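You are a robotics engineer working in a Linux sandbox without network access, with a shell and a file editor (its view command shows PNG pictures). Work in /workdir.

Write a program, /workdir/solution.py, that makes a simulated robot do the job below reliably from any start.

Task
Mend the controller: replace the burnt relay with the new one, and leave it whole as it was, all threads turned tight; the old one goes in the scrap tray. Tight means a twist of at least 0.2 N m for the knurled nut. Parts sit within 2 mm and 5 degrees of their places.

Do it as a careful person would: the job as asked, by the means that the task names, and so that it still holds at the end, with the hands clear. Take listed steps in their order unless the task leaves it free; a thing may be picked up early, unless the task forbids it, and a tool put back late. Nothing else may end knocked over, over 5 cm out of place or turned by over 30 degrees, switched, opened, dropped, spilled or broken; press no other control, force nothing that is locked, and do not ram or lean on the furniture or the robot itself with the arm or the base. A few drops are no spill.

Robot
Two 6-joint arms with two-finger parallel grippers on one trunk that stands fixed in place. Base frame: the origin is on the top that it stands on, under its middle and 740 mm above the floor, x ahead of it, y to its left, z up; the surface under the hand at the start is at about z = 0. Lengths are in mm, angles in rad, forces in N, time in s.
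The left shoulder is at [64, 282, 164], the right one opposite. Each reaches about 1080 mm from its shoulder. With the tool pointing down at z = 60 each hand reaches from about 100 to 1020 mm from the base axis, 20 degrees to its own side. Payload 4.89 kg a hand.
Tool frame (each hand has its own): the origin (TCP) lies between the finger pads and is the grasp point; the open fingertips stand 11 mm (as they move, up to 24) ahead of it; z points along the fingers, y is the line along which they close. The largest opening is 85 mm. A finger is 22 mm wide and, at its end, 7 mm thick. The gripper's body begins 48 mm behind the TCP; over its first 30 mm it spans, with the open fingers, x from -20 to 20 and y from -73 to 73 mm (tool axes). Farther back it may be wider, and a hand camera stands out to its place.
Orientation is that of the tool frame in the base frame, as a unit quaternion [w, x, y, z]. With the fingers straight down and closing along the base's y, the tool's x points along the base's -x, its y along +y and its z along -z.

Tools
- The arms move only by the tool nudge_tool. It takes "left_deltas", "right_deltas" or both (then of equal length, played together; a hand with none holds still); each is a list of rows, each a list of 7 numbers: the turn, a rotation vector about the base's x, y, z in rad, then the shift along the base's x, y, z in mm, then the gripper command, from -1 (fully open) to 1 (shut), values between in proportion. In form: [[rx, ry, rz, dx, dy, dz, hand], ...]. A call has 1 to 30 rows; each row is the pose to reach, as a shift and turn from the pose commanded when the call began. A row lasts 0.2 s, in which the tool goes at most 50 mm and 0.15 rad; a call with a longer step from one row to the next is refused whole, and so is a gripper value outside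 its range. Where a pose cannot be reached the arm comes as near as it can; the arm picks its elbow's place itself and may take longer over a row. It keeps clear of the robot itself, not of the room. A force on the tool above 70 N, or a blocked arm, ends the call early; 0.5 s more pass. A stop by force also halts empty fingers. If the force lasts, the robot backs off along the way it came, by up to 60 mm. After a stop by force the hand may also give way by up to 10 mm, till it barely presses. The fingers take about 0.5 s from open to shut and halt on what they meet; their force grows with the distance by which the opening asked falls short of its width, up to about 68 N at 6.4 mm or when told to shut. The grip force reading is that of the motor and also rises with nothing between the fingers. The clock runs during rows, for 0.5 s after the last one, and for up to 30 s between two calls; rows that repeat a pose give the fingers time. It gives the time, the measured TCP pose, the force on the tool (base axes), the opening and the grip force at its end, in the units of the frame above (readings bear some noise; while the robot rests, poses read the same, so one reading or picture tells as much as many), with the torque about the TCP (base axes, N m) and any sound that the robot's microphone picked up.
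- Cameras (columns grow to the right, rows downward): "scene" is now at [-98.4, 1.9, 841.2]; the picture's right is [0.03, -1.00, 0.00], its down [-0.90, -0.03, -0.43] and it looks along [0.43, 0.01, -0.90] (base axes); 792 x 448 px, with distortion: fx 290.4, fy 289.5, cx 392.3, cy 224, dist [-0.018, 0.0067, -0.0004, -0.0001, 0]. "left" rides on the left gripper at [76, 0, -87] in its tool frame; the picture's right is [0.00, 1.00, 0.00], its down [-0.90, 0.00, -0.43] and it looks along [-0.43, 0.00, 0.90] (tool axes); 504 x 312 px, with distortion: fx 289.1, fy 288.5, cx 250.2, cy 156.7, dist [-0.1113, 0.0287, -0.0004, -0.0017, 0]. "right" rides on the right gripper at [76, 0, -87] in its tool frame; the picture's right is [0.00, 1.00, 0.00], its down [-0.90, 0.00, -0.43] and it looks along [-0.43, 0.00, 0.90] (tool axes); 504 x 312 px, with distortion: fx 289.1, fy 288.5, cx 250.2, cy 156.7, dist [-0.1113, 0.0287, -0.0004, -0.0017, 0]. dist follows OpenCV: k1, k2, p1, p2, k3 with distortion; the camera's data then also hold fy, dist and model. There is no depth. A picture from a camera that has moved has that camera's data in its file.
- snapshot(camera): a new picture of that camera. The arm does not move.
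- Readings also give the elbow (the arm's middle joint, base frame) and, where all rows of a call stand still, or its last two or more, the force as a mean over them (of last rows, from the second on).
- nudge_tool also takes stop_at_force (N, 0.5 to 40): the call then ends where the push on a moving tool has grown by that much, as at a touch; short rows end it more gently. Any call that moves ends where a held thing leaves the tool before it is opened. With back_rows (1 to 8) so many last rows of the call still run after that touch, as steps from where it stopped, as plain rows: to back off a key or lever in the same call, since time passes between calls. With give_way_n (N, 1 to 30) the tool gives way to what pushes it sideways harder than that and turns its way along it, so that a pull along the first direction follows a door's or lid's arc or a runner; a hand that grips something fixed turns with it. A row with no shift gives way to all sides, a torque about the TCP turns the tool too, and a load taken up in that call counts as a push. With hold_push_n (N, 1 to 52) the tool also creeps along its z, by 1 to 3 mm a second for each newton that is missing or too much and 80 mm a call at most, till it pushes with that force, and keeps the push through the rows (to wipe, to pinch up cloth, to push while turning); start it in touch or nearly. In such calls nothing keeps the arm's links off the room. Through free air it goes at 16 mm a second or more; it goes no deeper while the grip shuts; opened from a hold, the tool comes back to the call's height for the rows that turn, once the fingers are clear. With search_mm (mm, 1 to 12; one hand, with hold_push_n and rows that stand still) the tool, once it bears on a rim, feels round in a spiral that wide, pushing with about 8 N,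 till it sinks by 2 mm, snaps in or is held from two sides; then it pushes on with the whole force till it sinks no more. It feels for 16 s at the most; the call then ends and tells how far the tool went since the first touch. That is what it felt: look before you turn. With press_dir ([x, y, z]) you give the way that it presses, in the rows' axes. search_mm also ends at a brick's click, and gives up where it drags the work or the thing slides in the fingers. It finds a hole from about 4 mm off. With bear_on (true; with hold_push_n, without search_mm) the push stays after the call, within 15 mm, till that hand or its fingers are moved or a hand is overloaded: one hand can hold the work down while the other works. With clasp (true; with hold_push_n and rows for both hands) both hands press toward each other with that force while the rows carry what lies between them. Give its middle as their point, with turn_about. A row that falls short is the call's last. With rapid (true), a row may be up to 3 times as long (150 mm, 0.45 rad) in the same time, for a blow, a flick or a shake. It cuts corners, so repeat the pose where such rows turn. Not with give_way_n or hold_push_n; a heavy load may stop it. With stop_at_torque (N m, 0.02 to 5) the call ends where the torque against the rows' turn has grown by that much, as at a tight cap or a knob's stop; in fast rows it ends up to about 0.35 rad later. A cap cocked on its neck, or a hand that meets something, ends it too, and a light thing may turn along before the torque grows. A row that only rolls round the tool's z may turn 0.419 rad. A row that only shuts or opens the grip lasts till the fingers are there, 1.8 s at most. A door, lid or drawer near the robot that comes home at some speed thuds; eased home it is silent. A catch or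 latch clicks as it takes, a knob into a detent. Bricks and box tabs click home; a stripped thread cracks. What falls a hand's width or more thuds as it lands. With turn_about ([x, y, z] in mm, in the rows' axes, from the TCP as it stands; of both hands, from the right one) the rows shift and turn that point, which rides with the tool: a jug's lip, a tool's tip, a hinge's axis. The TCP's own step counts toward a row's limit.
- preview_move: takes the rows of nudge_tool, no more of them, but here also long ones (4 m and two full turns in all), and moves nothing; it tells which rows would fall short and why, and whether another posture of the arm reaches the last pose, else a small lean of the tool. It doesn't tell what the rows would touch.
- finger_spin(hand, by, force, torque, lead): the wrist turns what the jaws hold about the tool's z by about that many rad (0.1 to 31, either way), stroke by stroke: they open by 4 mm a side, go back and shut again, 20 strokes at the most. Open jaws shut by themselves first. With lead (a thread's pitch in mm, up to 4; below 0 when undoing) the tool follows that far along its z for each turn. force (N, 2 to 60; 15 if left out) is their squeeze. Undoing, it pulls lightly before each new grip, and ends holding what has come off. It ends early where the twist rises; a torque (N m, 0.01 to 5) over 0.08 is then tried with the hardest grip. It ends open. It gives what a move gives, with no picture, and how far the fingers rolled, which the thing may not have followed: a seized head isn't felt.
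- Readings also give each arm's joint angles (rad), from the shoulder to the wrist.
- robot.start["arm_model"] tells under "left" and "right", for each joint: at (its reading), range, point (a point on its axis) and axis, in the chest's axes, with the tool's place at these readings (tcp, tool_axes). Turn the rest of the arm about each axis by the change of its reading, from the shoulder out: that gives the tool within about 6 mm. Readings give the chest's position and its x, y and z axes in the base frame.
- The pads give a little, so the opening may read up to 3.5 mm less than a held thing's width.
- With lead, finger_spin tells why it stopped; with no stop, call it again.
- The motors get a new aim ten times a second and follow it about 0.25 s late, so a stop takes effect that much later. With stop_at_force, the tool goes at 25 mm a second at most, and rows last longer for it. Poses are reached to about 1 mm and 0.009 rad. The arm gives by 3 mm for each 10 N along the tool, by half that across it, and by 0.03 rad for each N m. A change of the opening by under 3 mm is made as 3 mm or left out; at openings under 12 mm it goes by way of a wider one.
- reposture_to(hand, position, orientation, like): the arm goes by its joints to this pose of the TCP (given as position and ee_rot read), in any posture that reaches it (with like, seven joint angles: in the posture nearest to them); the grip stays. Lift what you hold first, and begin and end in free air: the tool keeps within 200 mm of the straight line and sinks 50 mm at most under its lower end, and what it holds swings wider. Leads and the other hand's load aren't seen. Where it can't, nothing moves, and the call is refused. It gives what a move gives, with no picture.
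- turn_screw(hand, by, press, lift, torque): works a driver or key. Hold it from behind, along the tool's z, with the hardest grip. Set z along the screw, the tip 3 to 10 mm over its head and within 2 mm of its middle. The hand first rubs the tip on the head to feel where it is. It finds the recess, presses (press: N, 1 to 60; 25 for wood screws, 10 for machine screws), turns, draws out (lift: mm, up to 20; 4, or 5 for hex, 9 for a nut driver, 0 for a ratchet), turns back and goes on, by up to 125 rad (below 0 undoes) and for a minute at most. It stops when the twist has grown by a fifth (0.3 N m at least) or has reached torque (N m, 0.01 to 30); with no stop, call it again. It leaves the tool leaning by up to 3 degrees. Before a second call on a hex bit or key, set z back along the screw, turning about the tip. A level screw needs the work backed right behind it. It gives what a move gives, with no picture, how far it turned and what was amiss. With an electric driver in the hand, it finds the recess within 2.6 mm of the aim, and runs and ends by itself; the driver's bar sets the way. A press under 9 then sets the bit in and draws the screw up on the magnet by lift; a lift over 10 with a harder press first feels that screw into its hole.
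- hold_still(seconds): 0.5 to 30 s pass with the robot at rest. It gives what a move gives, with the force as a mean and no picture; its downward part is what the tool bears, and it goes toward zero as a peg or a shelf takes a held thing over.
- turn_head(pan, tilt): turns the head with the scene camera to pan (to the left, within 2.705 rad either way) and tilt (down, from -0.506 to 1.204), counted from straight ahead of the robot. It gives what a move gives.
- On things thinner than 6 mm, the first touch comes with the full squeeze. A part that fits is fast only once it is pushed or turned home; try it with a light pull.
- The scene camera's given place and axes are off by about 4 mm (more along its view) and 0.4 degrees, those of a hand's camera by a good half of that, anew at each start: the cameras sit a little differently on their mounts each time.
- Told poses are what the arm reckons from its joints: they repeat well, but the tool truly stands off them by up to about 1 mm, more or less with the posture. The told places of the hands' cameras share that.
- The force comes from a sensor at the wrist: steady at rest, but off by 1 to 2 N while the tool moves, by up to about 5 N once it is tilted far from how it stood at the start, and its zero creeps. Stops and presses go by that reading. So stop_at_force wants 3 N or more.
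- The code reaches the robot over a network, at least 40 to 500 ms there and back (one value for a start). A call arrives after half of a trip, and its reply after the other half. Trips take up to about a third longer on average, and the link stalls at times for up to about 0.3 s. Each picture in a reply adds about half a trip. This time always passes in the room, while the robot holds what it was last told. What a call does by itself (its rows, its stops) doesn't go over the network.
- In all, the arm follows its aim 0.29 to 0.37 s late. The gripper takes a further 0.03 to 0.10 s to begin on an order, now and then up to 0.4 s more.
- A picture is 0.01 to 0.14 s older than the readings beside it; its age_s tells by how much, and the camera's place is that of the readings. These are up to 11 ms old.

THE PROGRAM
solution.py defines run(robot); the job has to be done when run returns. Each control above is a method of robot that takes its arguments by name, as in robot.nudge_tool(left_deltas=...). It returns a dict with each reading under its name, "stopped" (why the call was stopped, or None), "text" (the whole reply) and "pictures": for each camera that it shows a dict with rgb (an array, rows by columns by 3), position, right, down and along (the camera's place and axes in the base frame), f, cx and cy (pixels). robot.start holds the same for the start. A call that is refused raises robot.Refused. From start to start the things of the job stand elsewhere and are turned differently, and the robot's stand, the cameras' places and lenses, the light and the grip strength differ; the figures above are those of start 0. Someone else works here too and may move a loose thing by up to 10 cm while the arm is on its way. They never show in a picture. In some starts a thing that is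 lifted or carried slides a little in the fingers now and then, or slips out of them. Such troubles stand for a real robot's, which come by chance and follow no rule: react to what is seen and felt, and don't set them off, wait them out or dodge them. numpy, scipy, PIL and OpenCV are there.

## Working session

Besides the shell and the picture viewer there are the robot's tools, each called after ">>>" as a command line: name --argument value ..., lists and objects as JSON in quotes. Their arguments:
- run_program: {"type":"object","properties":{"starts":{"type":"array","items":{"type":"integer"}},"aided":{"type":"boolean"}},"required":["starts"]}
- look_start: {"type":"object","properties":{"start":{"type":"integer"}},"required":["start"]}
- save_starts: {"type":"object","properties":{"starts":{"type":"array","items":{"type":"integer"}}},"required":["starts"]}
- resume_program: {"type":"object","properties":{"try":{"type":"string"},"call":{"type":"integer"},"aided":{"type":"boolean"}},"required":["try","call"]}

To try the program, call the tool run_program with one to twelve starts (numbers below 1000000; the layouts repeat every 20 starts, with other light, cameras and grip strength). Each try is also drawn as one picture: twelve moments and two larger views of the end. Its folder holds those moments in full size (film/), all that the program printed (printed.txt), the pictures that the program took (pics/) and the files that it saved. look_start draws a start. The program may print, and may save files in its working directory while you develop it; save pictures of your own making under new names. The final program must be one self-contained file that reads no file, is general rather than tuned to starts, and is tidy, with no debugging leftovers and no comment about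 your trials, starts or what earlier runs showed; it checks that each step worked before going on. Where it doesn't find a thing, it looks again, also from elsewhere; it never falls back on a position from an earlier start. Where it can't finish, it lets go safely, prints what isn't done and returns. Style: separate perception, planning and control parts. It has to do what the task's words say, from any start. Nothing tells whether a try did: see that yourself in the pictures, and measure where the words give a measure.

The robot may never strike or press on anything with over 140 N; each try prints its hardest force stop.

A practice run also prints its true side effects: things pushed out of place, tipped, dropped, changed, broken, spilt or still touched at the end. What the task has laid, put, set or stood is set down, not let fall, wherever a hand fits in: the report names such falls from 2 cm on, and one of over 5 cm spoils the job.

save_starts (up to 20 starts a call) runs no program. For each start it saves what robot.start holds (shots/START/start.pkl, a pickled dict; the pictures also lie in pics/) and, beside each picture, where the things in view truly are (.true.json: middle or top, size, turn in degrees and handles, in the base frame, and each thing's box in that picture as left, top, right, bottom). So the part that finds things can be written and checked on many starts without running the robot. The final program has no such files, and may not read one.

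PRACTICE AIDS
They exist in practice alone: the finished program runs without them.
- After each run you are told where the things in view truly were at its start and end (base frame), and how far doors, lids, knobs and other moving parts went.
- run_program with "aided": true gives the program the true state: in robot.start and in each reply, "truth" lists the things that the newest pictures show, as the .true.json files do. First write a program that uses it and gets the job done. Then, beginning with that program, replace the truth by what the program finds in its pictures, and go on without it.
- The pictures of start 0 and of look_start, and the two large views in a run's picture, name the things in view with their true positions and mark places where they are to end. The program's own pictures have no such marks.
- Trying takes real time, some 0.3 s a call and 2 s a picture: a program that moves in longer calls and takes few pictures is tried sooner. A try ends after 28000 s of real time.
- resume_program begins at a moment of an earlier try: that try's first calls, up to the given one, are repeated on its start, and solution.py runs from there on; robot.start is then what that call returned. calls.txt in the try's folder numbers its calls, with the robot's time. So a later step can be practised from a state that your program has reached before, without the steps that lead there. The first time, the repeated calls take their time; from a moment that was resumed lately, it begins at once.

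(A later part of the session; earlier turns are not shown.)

```bash
cd /workdir && cat dev/src/d_find.py
```

```text
def plan_view(view, image, middle, radius, cell):
    """The image as seen from straight above, on the level through `middle`; [i, j] is x, y."""
    steps = np.arange(-radius, radius + cell / 2, cell)
    points = middle + np.stack(np.meshgrid(steps, steps, [0.0], indexing="ij"), axis=-1)[:, :, 0]
    return view.read(image, view.project(points)), points


def sightings(view, colour, size, middle, radius, most=4):
    """Poses on the level through `middle` at which a patch of that colour and size shows."""
    cell = max(min(size) / 14, radius / 200)
    patch, points = plan_view(view, getattr(view, colour), middle, radius + max(size) / 2, cell)
    clear, _ = plan_view(view, view.clear, middle, radius + max(size) / 2, cell)
    patch += 0.5 * (1 - clear)
    half = int(np.hypot(*size) / 2 / cell) + 5
    x, y = np.mgrid[-half:half + 1, -half:half + 1] * cell
    yaws = np.arange(0, np.pi / 2 if size[0] == size[1] else np.pi, min(size) / max(size) / 6 + 2 * DEG)
    scores = []
    for yaw in yaws:
        outside = np.maximum(abs(x * np.cos(yaw) + y * np.sin(yaw)) - size[0] / 2,
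                             abs(y * np.cos(yaw) - x * np.sin(yaw)) - size[1] / 2) / cell
        inner, ring = outside < -0.5, abs(outside - 2) < 1.5
        scores.append(cv2.filter2D(patch, -1, (inner / inner.sum() - 0.5 * ring / ring.sum()).astype(np.float32)))
    best, best_yaw = np.max(scores, axis=0), yaws[np.argmax(scores, axis=0)]
    best[length(points - middle) > radius] = 0
    poses = []
    while len(poses) < most and best.max() > 0.55:
        peak = np.unravel_index(best.argmax(), best.shape)
        poses.append(shift(*points[peak]) @ turn(z=best_yaw[peak]))
        best[length(points - points[peak]) < 0.6 * max(size)] = 0
    return poses


def find_controller(view):
    """The closed controller's rough pose: two gold nuts on a dark lid, with the mat around it."""
    labels, count = ndimage.label(view.gold)
    middles = ndimage.center_of_mass(view.gold, labels, range(1, count + 1))
    spots = [view.on_level(middle[::-1], NUT_SEAT + 7)[0]
             for middle, area in zip(middles, np.bincount(labels.ravel())[1:]) if area > 15]
    best, best_score = None, 1.2
    for right, left in itertools.combinations(sorted(spots, key=lambda spot: spot[1]), 2):
        misfit = abs(length(left - right) - np.ptp(STUD_YS))
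        if misfit < 10:
            pose = shift(*(right + left)[:2] / 2) @ turn(z=bearing(left - right) - np.pi / 2)
            lid = view.share(view.grey, carried(pose, corners((-32, 32), range(-75, 76, 15), [71])))
            score = lid + view.share(view.mat, carried(pose, circle(150))) - misfit / 40
            if score > best_score:
                best, best_score = pose, score
    return best


def slid(part, pose, scale=1):
    """Guesses along a part's length, which its long edges leave open."""
    return [pose @ shift(y=n * scale * part.size[1] / 60) for n in (0, -1, 1, -2, 2, -3, 3)]


def find_level(view, part, near, radius):
    """Likely poses of a part that rests the right way up on the mat, with their edge shares."""
    found = []
    for guess in sightings(view, part.colour, part.size[:2], np.array([*near[:2], part.size[2]]), radius):
        pose, _ = fit([view], part.outlines[:1], guess @ shift(z=-part.size[2] / 2), LEVEL, reaches=(14, 8, 4, 2))
        found.append(best_fit([view], part.outlines, slid(part, pose), LEVEL, reaches=(3, 2, 1.5)))
    return found


def label_match(view, pose):
    """How much the relay's top looks like its label, 40A, written along the relay's -y."""
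    label = np.zeros((112, 112), np.uint8)
    for stroke in ([(32, 72), (32, 40), (14, 64), (38, 64)], [(72, 72), (85, 40), (98, 72)], [(76, 64), (94, 64)]):
        cv2.polylines(label, [np.array(stroke)], False, 255, 6)
    cv2.ellipse(label, (54, 56), (9, 16), 0, 0, 360, 255, 6)
    label = cv2.GaussianBlur(label, (0, 0), 2.5)[6:-6:2, 6:-6:2]
    row, column = np.mgrid[6:106:2, 6:106:2]
    points = np.stack([14 - row / 4, 14 - column / 4, 13 + 0 * row], axis=-1)
    top = view.read(view.channels["light"], view.project(carried(pose, points)))
    return np.corrcoef(top.ravel() + 1e-6 * row.ravel(), label.ravel())[0, 1]


def top_warmth(view, pose):
    """Red less blue, all over a relay's top."""
    top = corners(range(-10, 11), range(-10, 11), [13])
    return view.read(view.channels["warm"], view.project(carried(pose, top)))


def scorch(view, pose):
    """How plainly a relay's top shows the orange ring of a burn."""
    return np.percentile(top_warmth(view, pose), 90) / 80


def top_match(view, pose):
    return max(3 * (label_match(view, pose) - 0.3), scorch(view, pose) - 0.4)


def find_burnt_socket(view, controller):
    """The scorched relay's seat in the controller's frame. Labels read away from the blue relay."""
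    seats = [shift(0, y, RELAY_SEAT) for y in SOCKET_YS]
    blue = min(seats, key=lambda seat: top_warmth(view, controller @ seat).mean())
    return max(seats, key=lambda seat: scorch(view, controller @ seat)) @ turn(z=np.pi * (blue[1, 3] < 0))


def pin_match(view, pose):
    """How plainly gold pins show where this pose has them; two of the four may be hidden."""
    gold = view.channels["gold"]
    pins = view.read(gold, view.project(carried(pose, PINS))).reshape(4, -1).mean(axis=1)
    around = view.read(gold, view.project(place_of(pose) + circle(26)))
    return (np.sort(pins)[-2] + pins.mean() - 2 * np.median(around)) / 80


def find_relay(view, part, near, radius):
    """Likely poses of a relay on the mat, on whichever face it rests, with their edge shares."""
    found = []
    for top in sightings(view, part.colour, (28, 28), np.array([*near[:2], 28]), radius):
        middle = view.project(place_of(top))
        guesses = [moved_to(top @ turn(z=yaw * DEG), view.on_level(middle, height)[0])
                   for height in (14, 21) for yaw in (0, -30, 30)]
        cube, share = best_fit([view], part.outlines[:1], guesses, LEVEL, reaches=(12, 8, 5, 3))
        if share < 0.4:
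            continue
        options = []
        for quarter, (tilt, roll) in itertools.product(range(4), ((0, 0), (1, 0), (1, 1), (2, 0))):
            attitude = cube @ turn(z=quarter * np.pi / 2) @ turn(x=tilt * np.pi / 2) @ turn(z=roll * np.pi / 2)
            height = part.resting(attitude, 0, 0)[2, 3]
            pose = moved_to(attitude, view.on_level(view.project(place_of(cube)), height)[0])
            pose, _ = fit([view], part.outlines[:1], pose, LEVEL, reaches=(3,))
            options.append((pin_match(view, pose) if tilt else top_match(view, pose), pose))
        evidence, pose = max(options, key=lambda option: option[0])
        pose, share = fit([view], part.outlines, pose, LEVEL, reaches=(3, 2, 1.5))
        found.append((pose, share if evidence > 0.25 else share / 2))
    return found


def surface_samples(points, count, random):
    """Points spread over the convex body with these corners, and their normals."""
    hull = ConvexHull(points)
    facets = points[hull.simplices]
    areas = length(np.cross(facets[:, 1] - facets[:, 0], facets[:, 2] - facets[:, 0]))
    chosen = np.searchsorted(areas.cumsum(), (np.arange(count) + 0.5) * areas.sum() / count)
    weights = random.dirichlet([0.6] * 3, count)
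    return (weights[..., None] * facets[chosen]).sum(axis=1), hull.equations[chosen, :3]


def colour_fits(views, masks, part, near, radius):
    """Poses of any tilt in which the part's surface falls on the masks, with scores, the best first."""
    def fill(points):
        return np.mean([view.read(mask, view.project(points)) for view, mask in zip(views, masks)], axis=0)

    random = np.random.default_rng(0)
    probes, normals = surface_samples(part.shell[0].points, 90, random)
    steps = np.arange(-radius, radius, 5)
    grid = corners(near[0] + steps, near[1] + steps, range(5, 115, 5))
    odds = fill(grid).clip(0.01) ** 4
    places = random.choice(grid, 600, p=odds / odds.sum())
    turns = Rotation.from_quat(random.normal(size=(len(places), 4))).as_matrix()
    scores = np.full(len(places), -np.inf)
    for spread in np.geomspace(0.8, 0.04, 70):
        new_places = places + random.normal(size=places.shape) * spread * max(part.size) / 6
        new_turns = Rotation.from_rotvec(random.normal(size=places.shape) * spread).as_matrix() @ turns
        points = new_places[:, None] + probes @ new_turns.transpose(0, 2, 1)
        upward = 0.15 + (new_turns[:, 2] @ normals.T).clip(-0.1)
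        new_scores = np.average(fill(points), 1, upward) + 0.02 * points[..., 2].min(axis=1).clip(None, 0)
        better = new_scores > scores
        places[better], turns[better], scores[better] = new_places[better], new_turns[better], new_scores[better]
        kept = np.argsort(-scores)[:max(len(scores) - 10, 120)]
        places, turns, scores = places[kept], turns[kept], scores[kept]
    return [(shift(*place) @ turn(*Rotation.from_matrix(matrix).as_rotvec()), score)
            for place, matrix, score in zip(places, turns, scores)]


def right_way_round(views, part, pose):
    """Of the poses that fill the same room, the one that pins or fins speak for, else the likeliest."""
    def evidence(twin):
        upright = 0.1 * twin[2, 2] - (0 if part.pose is None else 0.01 * gap(twin, part.pose)[1])
        if part.legs:
            return upright + np.sort([pin_match(view, twin) for view in views])[-2:].mean()
        matches, seen = match_all(views, part.outlines[1:], twin, 2)
        return upright + (len(part.tops) == 1) * (len(edge_misses(matches, twin)) - seen / 2) / 50

    turns = [turn(*vector) for vector in Rotation.create_group("O").as_rotvec()]
    return max((pose @ t for t in turns if np.allclose(abs(carried(t, part.size)), part.size, atol=3)), key=evidence)


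def find_anyhow(views, part, near, radius, others):
    """The pose of a part that may lie at any height and tilt, from views from several sides, or None."""
    masks = [np.float32(view.clear * (view.likeness[part.colour] - 0.4)) for view in views]
    for (view, mask), other in itertools.product(zip(views, masks), others):
        mask *= 1 - view.silhouette(carried(other.pose, other.shell[0].points))
    rough = []
    for pose, score in colour_fits(views, masks, part, near, radius):
        if score > 0.05 and len(rough) < 8 and sum(gap(pose, other)[0] < 15 for other in rough) < 4:
            rough.append(pose)
    if not rough:
        return None
    guesses = [pose @ turn(y=roll * DEG) for pose in rough for roll in range(0, 180, 30)]
    guesses += [levelled(pose, part.tops) for pose in rough]
    body = [outline for outline in part.shell if not outline.channel]
    pose, _ = best_fit(views, body, guesses, ANYHOW, reaches=np.geomspace(4 + min(part.size) / 4, 1.5, 6))
    pose, _ = best_fit(views, body, slid(part, pose, 3), ANYHOW, reaches=(6, 3, 1.5))
    pose = right_way_round(views, part, pose)
    pose, share = best_fit(views, part.shell, slid(part, pose), ANYHOW, reaches=(2, 1.5))
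    return pose if share > 0.55 else None


def hints(view, part, near, radius):
    """Places on the mat where a far view shows something of the part's colour and size."""
    side = min(part.size), max(part.size)
    tops = sightings(view, part.colour, side, np.array([*near[:2], part.size[2]]), radius, most=60)
    around = [view.share(view.mat, carried(top, circle(max(part.size) / 2 + 22))) for top in tops]
    return [place_of(tops[n]) for n in np.argsort(around)[::-1][:3] if around[n] > 0.6]


def find(view, part, near, radius, possible):
    """The pose of a part that lies level on the mat within `radius` of `near`, or None."""
    found = (find_relay if part.legs else find_level)(view, part, near, radius)
    found = [(share, pose) for pose, share in found if share > 0.62 and possible(pose)]
    if not found:
        return None
    pose = max(found, key=lambda entry: entry[0])[1]
    if part.legs or part.pose is None:
        return pose
    return min((pose, pose @ turn(z=np.pi)), key=lambda twin: gap(twin, part.pose)[1])


def find_gripped(view, part, expected):
    """The tool-frame pose of a part that is gripped but still rests where it lay."""
    pose, share = fit([view], part.outlines, view.tool @ expected, (0.2, 0.2, 0, 0, 0, 0.1 * DEG),
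                      reaches=(4, 3, 2, 1.5))
    return inv(view.tool) @ pose if share > 0.5 else expected


def find_carried(view, part, expected):
    """The tool-frame pose of a carried part: its weight may have drawn it down, a touch turned it."""
    best = partial(best_fit, [view], part.outlines, reaches=(6, 4, 2, 1.5))
    pose, share = best([shift(z=-z) @ view.tool @ expected for z in (0, 4, 8, 12)], (0.04, 0.04, 3, 0, 0, 0))
    if share < 0.65:
        guesses = [view.tool @ shift(x, 0, z) @ about((0, 0, 18), turn(y=tilt * DEG)) @ expected
                   for x, z, tilt in corners((0, -5, 5), (0, 5), (0, -10, 10))]
        turned, turned_share = best(guesses, (0.5, 0.05, 0.5, 0, 3 * DEG, 0), axes=view.tool)
        if turned_share > max(share + 0.25, 0.75):
            pose, share = turned, turned_share
    return inv(view.tool) @ pose if share > 0.45 else expected


def sees_in_tray(view, tray, part):
    """Whether the tray's red floor shows all over, save where the part is believed to lie."""
    floor = carried(tray.pose, corners(range(-40, 41, 10), range(-50, 51, 10), [TRAY_FLOOR - tray.size[2] / 2]))
    body = carried(part.pose, corners(*[(-8, 0, 8)] * 3))
    return view.share(view.red, floor) > 0.6 and view.share(view.red, body) < 0.3


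def sees_tray(view, tray):
    """Whether red floor shows all round the place where the tray's middle is believed to be."""
    return view.share(view.red, carried(tray.pose, circle(38, z=TRAY_FLOOR - tray.size[2] / 2))) > 0.75
```

```bash
cd /workdir && cat dev/src/e_plan.py dev/src/f_control.py
```

```text
# ======================================================================================
# Planning
# ======================================================================================

class Arm:
    """What an arm's build implies for a pose of its tool."""

    def __init__(self, model):
        points, axes = np.array(model["point"]), np.array(model["axis"])
        tcp, along = np.array(model["tcp"]), np.array(model["tool_axes"])[2]
        self.foot = points[0, :2]
        self.hand_length = (tcp - points[5]) @ along
        self.offset = (tcp - self.hand_length * along - points[0]) @ axes[1]
        self.roll_limit = model["range"][6][1] - 0.17

    def wrist(self, tool):
        """The wrist's middle, the way from there to the forearm's end and the arm's side."""
        middle = place_of(tool) - self.hand_length * tool[:3, 2]
        out = middle[:2] - self.foot
        heading = bearing(out) - np.arcsin(np.clip(self.offset / length(out), -1, 1))
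        side = np.array([-np.sin(heading), np.cos(heading), 0.0])
        back = np.cross(side, tool[:3, 2])
        return middle, back / length(back), -np.sign(self.offset) * side

    def roll(self, tool):
        """The angle of the last joint, counted anticlockwise as seen from behind the tool."""
        back = self.wrist(tool)[1]
        return np.arctan2(back @ tool[:3, 1], back @ tool[:3, 0])

    def between(self, start, end, step, turn_step):
        """Poses on the straight way, turning the way round that the last joint allows."""
        way = place_of(end) - place_of(start)
        lean = swing(start[:3, 2], end[:3, 2])
        unrolled = moved_to(turn(*lean) @ start, place_of(end))
        twist = self.roll(start) + wrapped(self.roll(unrolled) - self.roll(start)) - self.roll(end)
        count = int(max(length(way) / step, np.hypot(length(lean), twist) / turn_step)) + 1
        return [moved_to(turn(*lean * t) @ start @ turn(z=twist * t), place_of(start) + way * t)
                for t in np.arange(1, count + 1) / count]

    def suits(self, tool):
        """Whether the pose is well within reach and keeps the wrist off the robot's mast."""
        middle = self.wrist(tool)[0][:2]
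        return (275 < length(middle - self.foot) < 790 and length(middle) > 165
                and abs(self.roll(tool)) <= self.roll_limit + 0.02)

    def bulk(self, tool, opening):
        """Points that fill the hand and the wrist."""
        half, tip = opening / 2, fingertip(opening)
        jaw = filled([((-11, 11), (half, half + 11), (tip - 38, tip)),
                      ((-14, 14), (half, half + 30), (tip - 70, tip - 44))])
        middle, back, side = self.wrist(tool)
        joints = [JOINT + middle + 100 * back + aside * side for aside in (0, 127)]
        return np.concatenate([carried(tool, np.r_[jaw, jaw * [1, -1, 1], HAND_BODY]), *joints])


def filled(boxes, spacing=18):
    return np.concatenate([corners(*(np.linspace(a, b, int((b - a) / spacing) + 2) for a, b in box))
                           for box in boxes])


HAND_BODY = filled([((-20, 20), (-73, 73), (-78, -48)), ((-36, 36), (-36, 36), (-290, -95)),
                    ((-57, -32), (-18, 18), (-120, -81)), ((32, 96), (-21, 21), (-113, -81))])
JOINT = filled([((-50, 50), (-50, 50), (-50, 50))], 40)
TALLEST = 280.0
HELPER_ROOM = (-75, 75), (-200, 0), (0, 1)      # beside the controller, kept free for the second hand
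MOST_LEAN = 46 * DEG
LEAN_COST = 200.0


class Bench:
    """A height map of the bench: what pictures have not shown to be bare mat counts as occupied."""

    CELL = 5.0
    CORNER = np.array([-150.0, -700.0])

    def __init__(self, parts, left_foot, right_foot):
        self.cells = self.CORNER + self.CELL * np.moveaxis(np.mgrid[:200, :300], 0, -1)
        self.unknown = np.full(self.cells.shape[:2], TALLEST)
        self.parts = parts
        self.controller = None
        # what it costs to put something down in a cell: the hands are cramped close to the robot
        self.awkward = sum(12 * np.maximum(radius - length(self.cells - middle), 0)
                           for middle, radius in ((left_foot, 315), (right_foot, 335), ((0, 0), 205)))
        self.awkward += 12 * np.maximum(110 - self.cells[..., 0], 0)

    def avoid(self, pose):
        """Note that a part could not be taken from here."""
        self.awkward += 400 * (length(self.cells - pose[:2, 3]) < 50)

    def carve(self, view):
        """Nothing stands where the mat shows through."""
        mat = view.mat.astype(np.float32)
        for level in np.r_[0:100:8, 100:TALLEST:20]:
            higher = self.unknown > level
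            points = np.c_[self.cells[higher], np.full(higher.sum(), level)]
            self.unknown[higher] = np.where(view.read(mat, view.project(points)) > 0.5, level, self.unknown[higher])

    def explain(self, pose, box, margin):
        """Forget the unknown bulk around something that is now known."""
        (x0, x1), (y0, y1), (z0, z1) = box
        wider = (x0 - margin, x1 + margin), (y0 - margin, y1 + margin), (z0 - margin, z1 + margin)
        self.unknown[self._footprint(pose, wider)] = 0

    def _index(self, points):
        index = np.round((np.asarray(points)[..., :2] - self.CORNER) / self.CELL).astype(int)
        return tuple(np.moveaxis(np.clip(index, 0, np.array(self.unknown.shape) - 1), -1, 0))

    def _footprint(self, pose, box):
        rows, columns = self._index(carried(pose, corners(*box)))
        mask = np.zeros(self.unknown.shape, np.uint8)
        return cv2.fillConvexPoly(mask, cv2.convexHull(np.c_[columns, rows].astype(np.int32)), 1) > 0

    def heights(self, without=None):
        """Unknown things are taken to rise straight up to a bin's height, and from there to lean back."""
        heights = np.pad(ndimage.median_filter(self.unknown, 3)[1:-1, 1:-1], 1, constant_values=TALLEST)
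        heights = np.minimum(heights, 80 + 2 * self.CELL * ndimage.distance_transform_edt(heights > 0))
        solids = [(part.pose, box) for part in self.parts if part is not without and part.pose is not None
                  for box in part.bulk or [part.box()]]
        if self.controller is not None:
            solids += [(self.controller, box) for box in OPEN_CONTROLLER]
        for pose, box in solids:
            heights = np.maximum(heights, self._footprint(pose, box) * carried(pose, corners(*box))[:, 2].max())
        return ndimage.maximum_filter(heights, 3)

    def intrusion(self, heights, points, margin):
        """How deep the points reach into what stands on the bench, or nearer to it than the margin."""
        below = heights[self._index(points)]
        return max(0.0, (below + np.where(below > 0, margin, 0) - points[:, 2]).max())

    def open_at(self, pose):
        """Whether a part could lie here, rather than be printed on something that stands here."""
        return np.median(self.unknown[self._index(place_of(pose) + circle(45))]) < 20

    def free_places(self, part, attitudes, near):
        """Poses in which the part can be set on the bare mat, the handiest first."""
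        taken = (self.heights(part) > 0) | self._footprint(self.controller, HELPER_ROOM)
        room = ndimage.distance_transform_edt(~taken) * self.CELL
        spots = self.cells[::4, ::4][room[::4, ::4] > 25]
        places = []
        for cost, attitude in attitudes:
            origin = part.resting(attitude, 0, 0)
            outline = carried(origin, filled([part.box()], 30))[:, :2]
            clearance = room[self._index(spots[:, None] + outline)].min(axis=1)
            costs = (cost + length(spots - near[:2]) + 8 * np.maximum(40 - clearance, 0)
                     + self.awkward[self._index(spots)])
            places += [(c, shift(*spot) @ origin) for c, spot in zip(costs[clearance > 12], spots[clearance > 12])]
        return cheapest_first(places)

    def route(self, arm, start, goal, opening, load=None, load_pose=None):
        """Way points that lead up, across and down, as low as is safe."""
        heights = ndimage.maximum_filter(self.heights(load), 5)
        across = [kept_off_the_robot(arm, pose) for pose in arm.between(start, goal, 40, 0.28)[:-1]]
        best = None
        for level in np.arange(max(start[2, 3], goal[2, 3]), 400, 15):
            way = [shift(z=level - pose[2, 3]) @ pose for pose in (start, *across, goal)]
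            points = [arm.bulk(pose, opening) for pose in way]
            if load:
                points += [carried(pose @ load_pose, filled([load.box()])) for pose in way]
            cost = 20 * self.intrusion(heights, np.concatenate(points), 12) + level
            if best is None or cost < best[0]:
                best = cost, way
            if cost == level:
                break
        return (best[1] if best else across) + [goal]


def cheapest_first(options):
    return [option for _, option in sorted(options, key=lambda entry: entry[0])]


def alike(tool, other):
    """Whether two tool poses put the fingers in much the same places."""
    return gap(tool, other)[0] < 9 and abs(np.diag(inv(tool) @ other)).min() > np.cos(20 * DEG)


def kept_off_the_robot(arm, tool):
    for middle, radius in ((np.zeros(2), 175), (arm.foot, 285)):
        out = arm.wrist(tool)[0][:2] - middle
        tool = shift(*out * max(radius / length(out) - 1, 0)) @ tool
    return tool


def grasp_pose(part, grip, closing, approach, along=0.0):
    tool = shift(*carried(part.pose @ shift(y=along), grip.spot) + approach * (grip.bite - fingertip(grip.width)))
    tool[:3, :3] = np.c_[np.cross(closing, approach), closing, approach]
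    return tool


def grasps_from_above(part, grips=None, leans=(0,), plays=(0,)):
    """Grasps with their costs, closing along those of the part's axes that do not stand steeply."""
    grasps = []
    for grip, sign, lean in itertools.product(grips or part.grips, (1, -1), leans):
        closing, handle = sign * part.pose[:3, :3] @ grip.axis, part.pose[:3, :3] @ grip.spot
        if abs(closing[2]) > 0.75:
            continue
        down = closing * closing[2] - UP
        approach = turn(*closing * lean)[:3, :3] @ down / length(down)
        if approach @ handle <= -0.75 * length(handle):
            grasps += [(LEAN_COST * length(swing(approach, -UP)) + abs(along),
                        grasp_pose(part, grip, closing, approach, along)) for along in {grip.play * n for n in plays}]
    return grasps


def any_grasps(part):
    """Grasps of all kinds; a lean costs as much when the part is laid down as when it is taken."""
    grasps = []
    for cost, tool in grasps_from_above(part, None, np.array([0, 15, -15, 30, -30, 44, -44]) * DEG, (0, 1, -1)):
        later = LEAN_COST * min(length(swing(-tool[:3, 2], part.pose[:3, :3] @ top)) for top in part.tops)
        grasps += [(np.hypot(cost, later) + 5 * abs(x), tool @ shift(x=x)) for x in (0, 6, -6)]
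    return grasps


def stands(relay):
    return relay.pose[2, 2] > 0.7


def relay_grasps(relay):
    """Grasps that lead on to plugging the relay in.

    A standing relay is taken so that the fingers stay out of the gaps to its neighbours; any other
    half way between its upper face and the one that is to come up next.
    """
    if stands(relay):
        return grasps_from_above(relay, relay.grips[:1])
    faces = [relay.pose[:3, 2]] if relay.pose[2, 2] > -0.7 else [*relay.pose[:3, :2].T, *-relay.pose[:3, :2].T]
    tools = [grasp_pose(relay, relay.grips[0], np.cross(UP, face), -(UP + face) / np.sqrt(2)) for face in faces]
    return [(0, shift(z=2) @ tool @ shift(z=1.5)) for tool in tools]


def yawed(attitude, count=12, cost=40):
    """The attitude turned about the upright in even steps, with costs for turning."""
    return [(cost * abs(wrapped(yaw)), turn(z=yaw) @ attitude) for yaw in np.arange(count) * 2 * np.pi / count]


def laid_flat(part, tool, load_pose):
    """The attitude nearest to lying flat that a hand can give its load without leaning too far."""
    flat = levelled(tool @ load_pose, part.tops, -tool[:3, 2])
    lean = swing((flat @ inv(load_pose))[:3, 2], -UP)
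    return turn(*lean * (1 - MOST_LEAN / max(length(lean), MOST_LEAN))) @ flat


def lookouts(place, height=170, yaws=range(0, 360, 30)):
    """Tool poses, with costs, from which the hand's camera has a clear view of the place."""
    return [(2 * abs(x - 15) + abs(y), shift(place[0], place[1], height) @ turn(z=yaw * DEG) @ DOWN @ shift(x, y))
            for yaw, x, y in corners(yaws, (15, -55, 65), (0, -70, 70, -140, 140))]


# ======================================================================================
# Control
# ======================================================================================

ROW_TIME = 0.2


class Link:
    """Passes calls to the robot and keeps its newest readings."""

    def __init__(self, robot):
        self.robot = robot
        self.reply = robot.start
        self.hands = [Hand(self, side) for side in ("left", "right")]

    def call(self, name, **arguments):
        try:
            self.reply = getattr(self.robot, name)(**arguments)
        except self.robot.Refused as refusal:
            raise Trouble(f"the robot refused a move: {refusal}") from None
        fell_short = "out of reach" in self.reply["text"]
        if self.reply["stopped"] or fell_short or name != "nudge_tool":
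            for hand in self.hands:
                hand.aim = hand.pose
        for hand in self.hands:
            hand.check_load()
        if fell_short:
            raise Trouble("a pose was out of reach")
        return self.reply["stopped"]

    def heard(self, sound):
        return any(line.startswith("heard") and sound in line for line in self.reply["text"].splitlines())

    def picture(self, camera):
        return self.robot.snapshot(camera=camera)["pictures"][camera]


class Hand:
    """One arm with its gripper and camera."""

    def __init__(self, link, side):
        self.link, self.side = link, side
        self.arm = Arm(link.reply["arm_model"][side])
        self.aim = self.pose                # the pose last asked for
        self.asked_opening = 85.0
        self.mount_error = np.eye(4)        # of the camera
        self.load = None                    # the part held,
        self.load_pose = None               # its pose in the tool frame
        self.load_width = None              # and the opening that it keeps

    def reading(self, name):
        return np.array(self.link.reply[f"{self.side}_{name}"], float)

    @property
    def pose(self):
        pose = shift(*self.reading("position"))
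        pose[:3, :3] = Rotation.from_quat(np.roll(self.reading("ee_rot"), -1)).as_matrix()
        return pose

    @property
    def force(self):
        return self.reading("wrist_force")

    @property
    def opening(self):
        return float(self.reading("gripper_width"))

    def look(self):
        return View(self.link.picture(self.side), self.mount_error, self.pose, self.opening)

    def check_load(self):
        if self.load and self.opening < self.load_width - 3:
            part, self.load = self.load, None
            part.pose, part.fitted, part.fallen = self.pose @ self.load_pose, False, True
            raise Trouble(f"the {part.name} slipped out of the fingers")

    def _rows(self, poses):
        grip = float(np.clip(1 - 2 * self.asked_opening / 85, -1, 1))
        return [[*map(float, turn_of(pose @ inv(self.aim))),
                 *map(float, place_of(pose) - place_of(self.aim)), grip] for pose in poses]

    def reaches(self, poses):
        """Whether the robot finds that it can go through these poses; nothing moves."""
        route = [self.aim]
        for pose in poses:
            route += self.arm.between(route[-1], pose, 250, 1.2)
        try:
            reply = self.link.robot.preview_move(**{f"{self.side}_deltas": self._rows(route[1:][-30:])})
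        except self.link.robot.Refused:
            return False
        return "fall short" not in reply["text"]

    def play(self, poses, **options):
        """Go through closely spaced poses. Gives the reason if the robot stops early."""
        while poses:
            batch = list(itertools.takewhile(lambda pose: gap(self.aim, pose)[1] < 2.9, poses[:30]))
            rows, poses, self.aim = self._rows(batch), poses[len(batch):], batch[-1]
            stopped = self.link.call("nudge_tool", **{f"{self.side}_deltas": rows}, **options)
            if stopped:
                return stopped
        return None

    def move(self, *targets, speed=200, rest=0, **options):
        """Go straight from target to target. Gives the reason if the robot stops early."""
        poses = [self.aim]
        for target in targets:
            if target is targets[-1] or not np.allclose(target, poses[-1]):
                poses += self.arm.between(poses[-1], target, speed * ROW_TIME, 0.145)
        return self.play(poses[1:] + poses[-1:] * rest, **options)

    def go(self, *targets, **options):
        """A move through free air."""
        stopped = self.move(*targets, **options)
        if stopped:
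            raise Trouble(f"a move was stopped: {stopped}")

    def settle(self, target, speed=60):
        """A move through free air that ends at rest."""
        self.go(target, speed=speed, rest=2)

    def feel(self, target, force=5, speed=25):
        """Move toward the target; True if a touch ends the move."""
        return bool(self.move(target, speed=speed, stop_at_force=force))

    def lower_onto(self, tool, force=4):
        """Sink till touching, which is expected at this pose; True if it came."""
        return self.feel(shift(z=5) @ tool, force) or self.feel(shift(z=-6) @ tool, force, speed=8)

    def set_opening(self, opening):
        self.asked_opening = opening
        self.move(self.aim)

    def roll(self, angle, rise=0.0, then=(), axis=None, **options):
        """Turn about the upright through `axis` while rising, then go to the further heights."""
        start = self.aim
        count = int(abs(angle) / 0.41) + 1
        steps = [(angle * n / count, rise * n / count) for n in range(1, count + 1)]
        steps += [(angle, rise + extra) for extra in then]
        axis = place_of(start) if axis is None else axis
        poses = [shift(z=z) @ about(axis, turn(z=a)) @ start for a, z in steps]
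        rows = [[0.0, 0.0, float(a), *row[3:]] for (a, _), row in zip(steps, self._rows(poses))]
        self.aim = poses[-1]
        return self.link.call("nudge_tool", **{f"{self.side}_deltas": rows}, **options)
```

```bash
cd /workdir && cat dev/src/g_work.py
```

```text
# ======================================================================================
# Handling parts
# ======================================================================================

HOVER = 60.0            # from where a part is looked at before it is taken
SPARE_OPENING = 15.0


class Worker:
    """Finds, takes, carries and sets down parts."""

    def __init__(self, robot, parts):
        self.link = Link(robot)
        self.left, self.right = self.link.hands
        self.bench = Bench(parts, self.left.arm.foot, self.right.arm.foot)
        self.busy = {self.left, self.right}         # hands that are not at rest beside the work
        self.botched = []                           # grasps that have not worked

    # ---- moving and looking

    def rest(self, hand):
        if hand in self.busy:
            foot = hand.arm.foot
            self.travel(hand, shift(foot[0] + 370, foot[1] + 100 * np.sign(foot[1]), 350) @ DOWN, alone=False)
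            self.busy.discard(hand)

    def make_room_for(self, hand):
        self.rest(self.right if hand is self.left else self.left)

    def travel(self, hand, goal, opening=None, alone=True):
        if alone:
            self.make_room_for(hand)
        if opening is not None:
            hand.asked_opening = opening
        self.busy.add(hand)
        width = max(hand.opening, hand.asked_opening)
        hand.go(*self.bench.route(hand.arm, hand.aim, goal, width, hand.load, hand.load_pose),
                speed=120 if hand.load else 220, rest=1)

    def look(self, hand):
        view = hand.look()
        self.bench.carve(view)
        return view

    def overview(self):
        self.rest(self.right)
        self.rest(self.left)
        view = View(self.link.picture("scene"))
        self.bench.carve(view)
        return view

    def choose(self, hand, options, part=None, leeway=12):
        """Of tool poses with costs, the best that the hand can take up, touching nothing but the part."""
        heights = self.bench.heights(part)
        rated = []
        for cost, tool in options:
            if hand.arm.suits(tool):
                width = hand.load_width if hand.load else part.grip_of(tool).width if part else 70
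                intrusion = self.bench.intrusion(heights, hand.arm.bulk(tool, width + SPARE_OPENING), 2)
                if intrusion < leeway:
                    roll = hand.arm.roll(tool)
                    cost += 30 * intrusion + 15 * abs(roll - hand.arm.roll(hand.aim)) + 60 * (abs(roll) > 2.6)
                    rated.append((cost + 150 * sum(alike(tool, other) for other in self.botched), tool))
        if rated:
            self.make_room_for(hand)
        return next((tool for tool in cheapest_first(rated)[:12] if self.can_reach(hand, tool)), None)

    @staticmethod
    def can_reach(hand, tool):
        high = max(hand.aim[2, 3], tool[2, 3] + 60)
        way = [shift(z=high - pose[2, 3]) @ kept_off_the_robot(hand.arm, pose)
               for pose in hand.arm.between(hand.aim, tool, 120, 1.0)]
        return hand.reaches([*way, tool @ shift(z=-HOVER), tool])

    def look_from(self, options, hands):
        for hand in hands:
            tool = self.choose(hand, options)
            if tool is not None:
                self.travel(hand, tool, None if hand.load else 85)
                return self.look(hand)
        return None

    def look_over(self, place):
        return self.look_from(lookouts(place), self.link.hands)

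    def look_around(self, place):
        """Views of the place from several sides, all with the same camera."""
        sides = [lookouts(place, 190, (yaw, yaw + 20)) for yaw in (-150, -60, 30, 120)]
        for hand in self.link.hands:
            views = [view for options in sides if (view := self.look_from(options, [hand]))]
            if len(views) > 1:
                return views
        return []

    # ---- finding

    def look_alikes(self, part):
        """The other parts in sight that a picture may show in the same colour."""
        return [other for other in self.bench.parts
                if other is not part and other.pose is not None and other.grips and not other.fallen
                and (other.size == part.size or not other.fitted and (other.colour == "grey") == (part.colour == "grey"))]

    def is_other(self, part, pose):
        return any(other.size == part.size and gap(pose, other.pose)[0] < 13 for other in self.look_alikes(part))

    def spot(self, view, part, near, radius):
        """Look for a part that lies level on the mat; True if its pose is now known."""
        def possible(pose):
            return not part.grips or self.bench.open_at(pose) and not self.is_other(part, pose)

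        pose = find(view, part, near, radius, possible)
        if pose is not None:
            part.pose, part.fallen = pose, False
            self.bench.explain(pose, part.box(), 14)
        return pose is not None

    def spot_anyhow(self, views, part, near):
        """Look for a part that may lie anyhow; True if its pose is now known."""
        pose = find_anyhow(views, part, near, 170, self.look_alikes(part))
        if pose is None or self.is_other(part, pose):
            return False
        flat = part.resting(levelled(pose, part.tops), *pose[:2, 3])
        part.fallen = length(carried(flat - pose, part.shell[0].points)).max() > 3.5
        part.pose = pose if part.fallen else flat
        self.bench.explain(pose, part.box(), 8)
        return True

    def search(self, part):
        """Look at the last known place, then from the head, then all over the bench."""
        near = place_of(self.bench.controller if part.pose is None else part.pose)

        def places():
            if part.pose is not None:
                yield near, True
            yield from ((place, True) for place in hints(self.overview(), part, near, 450))
            yield from ((near + step, False) for step in np.r_[circle(120, count=6), circle(270, count=12)])

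        visited, leads, plan = [], [], places()
        while (entry := leads.pop(0) if leads else next(plan, None)) and len(visited) < 12:
            place, likely = entry
            if any(length(place[:2] - other[:2]) < 35 for other in visited):
                continue
            visited += [place] * likely
            views = self.look_around(place) if likely and part.fallen else []
            if views and self.spot_anyhow(views, part, place):
                return
            for view in views or filter(None, [self.look_over(place)]):
                if self.spot(view, part, place, 170):
                    return
                leads += [(lead, True) for lead in hints(view, part, place, 220)[:1] if self.bench.open_at(shift(*lead))]
        if part.fallen or not part.grips:
            raise Lost(f"the {part.name} cannot be found")
        part.fallen = True
        raise Trouble(f"the {part.name} does not lie level anywhere")

    # ---- taking and setting down

    def pick(self, hand, part, grasps, leeway=12):
        """Take a loose part after a fresh look at it; False if none of the grasps fits."""
        tool = self.choose(hand, grasps(part), part, leeway)
        for _ in range(6):
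            if tool is None:
                return False
            self.travel(hand, tool @ shift(z=-HOVER), part.grip_of(tool).width + SPARE_OPENING)
            if not part.fallen:
                if not self.spot(self.look(hand), part, place_of(part.pose), 130):
                    self.search(part)
                tool = self.choose(hand, grasps(part), part, leeway)
            if tool is not None and np.less(gap(tool @ shift(z=-HOVER), hand.aim), (20, 20 * DEG)).all():
                self.grasp(hand, part, tool)
                self.lift(hand)
                return True
        raise Trouble(f"the {part.name} does not stay where it was seen")

    def take(self, part):
        """Get a loose part into either hand, in any way. Gives the hand."""
        for leeway, hand in itertools.product((12, 40), self.link.hands):
            if hand.load is part or self.pick(hand, part, any_grasps, leeway):
                return hand
        part.fallen = True
        raise Trouble(f"no hand can get at the {part.name}")

    def botch(self, part, tool, what):
        """The trouble to raise for a failed grasp; a loose part is then looked for afresh."""
        if part.fallen:
            self.botched.append(tool)
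        part.fallen = not part.fitted
        return Trouble(f"{what} the {part.name}")

    def grasp(self, hand, part, tool):
        hand.settle(tool @ shift(z=-38 if part.fallen else -22), speed=150)
        if hand.feel(tool):
            if gap(hand.pose, tool)[0] > 5:
                raise self.botch(part, tool, "the fingers met something on the way to")
            hand.go(hand.aim @ shift(z=-1.5))
        self.close_on(hand, part)

    def close_on(self, hand, part):
        hand.set_opening(0)
        if abs(hand.opening - part.grip_of(hand.pose).width) > 3:
            raise self.botch(part, hand.aim, "the fingers did not get")
        self.note_load(hand, part)

    @staticmethod
    def note_load(hand, part):
        """The closing fingers centre the part and square it up."""
        held, grip, pads = inv(hand.pose) @ part.pose, part.grip_of(hand.pose), 18 * UP
        axis = held[:3, :3] @ grip.axis
        axis *= np.sign(axis[1])
        centred = shift(*axis * (axis @ (pads - carried(held, grip.spot)))) @ held
        hand.load_pose = find_gripped(hand.look(), part, about(pads, turn(*swing(axis, SIDES[1]))) @ centred)
        hand.load, hand.load_width = part, hand.opening

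    def lift(self, hand):
        """Raise the held part, by feel, till it is clear of all around it."""
        part, start = hand.load, hand.aim
        body = carried(part.pose, filled([part.box()]))
        if hand.feel(shift(z=max(self.bench.intrusion(self.bench.heights(part), body, 5), 12)) @ start, 6):
            hand.feel(start, 10)
            self.release(hand, part.pose)
            raise self.botch(part, start, "something holds back")
        part.fitted = False

    @staticmethod
    def check_grip(hand):
        """See how the part sits in the fingers now. Gives the view."""
        view = hand.look()
        hand.load_pose = find_carried(view, hand.load, hand.load_pose)
        return view

    @staticmethod
    def release(hand, pose):
        hand.load.pose, hand.load = pose, None
        hand.set_opening(hand.load_width + 12)
        hand.settle(hand.aim @ shift(z=-HOVER), speed=150)

    def set_down(self, hand, pose):
        """Lower the held part from above its place till it rests there, and let go."""
        tool = pose @ inv(hand.load_pose)
        hand.go(shift(z=hand.aim[2, 3] - tool[2, 3]) @ tool, speed=150)
        if hand.lower_onto(tool) and hand.pose[2, 3] - tool[2, 3] > 4:
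            hand.lower_onto(tool, force=14)
        if hand.pose[2, 3] - tool[2, 3] > 14:
            raise Trouble(f"the {hand.load.name} met something above its place")
        self.release(hand, pose)

    def set_aside(self, hand, attitude=None, next_grasps=grasps_from_above):
        """Set the held part on a free spot of the mat, where the left hand can take it as wanted."""
        part = hand.load
        heights = self.bench.heights(part)

        def free(arm, tool):
            if not arm.suits(tool):
                return False
            points = np.concatenate([arm.bulk(tool @ shift(z=-back), hand.load_width + SPARE_OPENING)
                                     for back in (0, HOVER)])
            return self.bench.intrusion(heights, points + 10 * UP, 16) == 0

        attitudes = yawed(laid_flat(part, hand.pose, hand.load_pose) if attitude is None else attitude)
        refused = []
        for pose in self.bench.free_places(part, attitudes, place_of(hand.pose @ hand.load_pose)):
            tool = pose @ inv(hand.load_pose)
            if (sum(gap(pose, other)[0] < 50 for other in refused) < 3 and free(hand.arm, tool)
                    and any(free(self.left.arm, grasp) for _, grasp in next_grasps(replace(part, pose=pose)))):
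                if self.can_reach(hand, tool):
                    self.travel(hand, shift(z=22) @ tool)
                    self.check_grip(hand)
                    return self.set_down(hand, pose)
                refused.append(pose)
        raise Trouble(f"there is no room to set the {part.name} down")

    def fetch(self, part, grasps=grasps_from_above):
        """Get a loose part into the left hand, moving it to a handier spot first if need be."""
        for _ in range(4):
            if self.pick(self.left, part, grasps):
                return
            self.bench.avoid(part.pose)
            self.set_aside(self.take(part), next_grasps=grasps)
        raise Trouble(f"the left hand cannot get at the {part.name}")

    @staticmethod
    def relax(hand):
        """Stop pushing or pulling, and let go of anything that still sits in the controller."""
        if gap(hand.aim, hand.pose)[0] > 1.2:
            hand.go(hand.pose, speed=40)
        if hand.load and hand.load.fitted:
            hand.load = None
        if not hand.load and hand.asked_opening < hand.opening - 1:
            hand.set_opening(min(hand.opening + 9, 85))

    def back_off(self):
        """After a step that went wrong: free the fingers and draw them clear of the work."""
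        for hand in self.busy:
            self.relax(hand)
            if hand.aim[2, 3] < 150:
                hand.feel(shift(z=45) @ hand.aim if hand.load else hand.aim @ shift(z=-45), 15)

    def empty_hands(self):
        for hand in self.link.hands:
            if hand.load:
                self.set_aside(hand)
```

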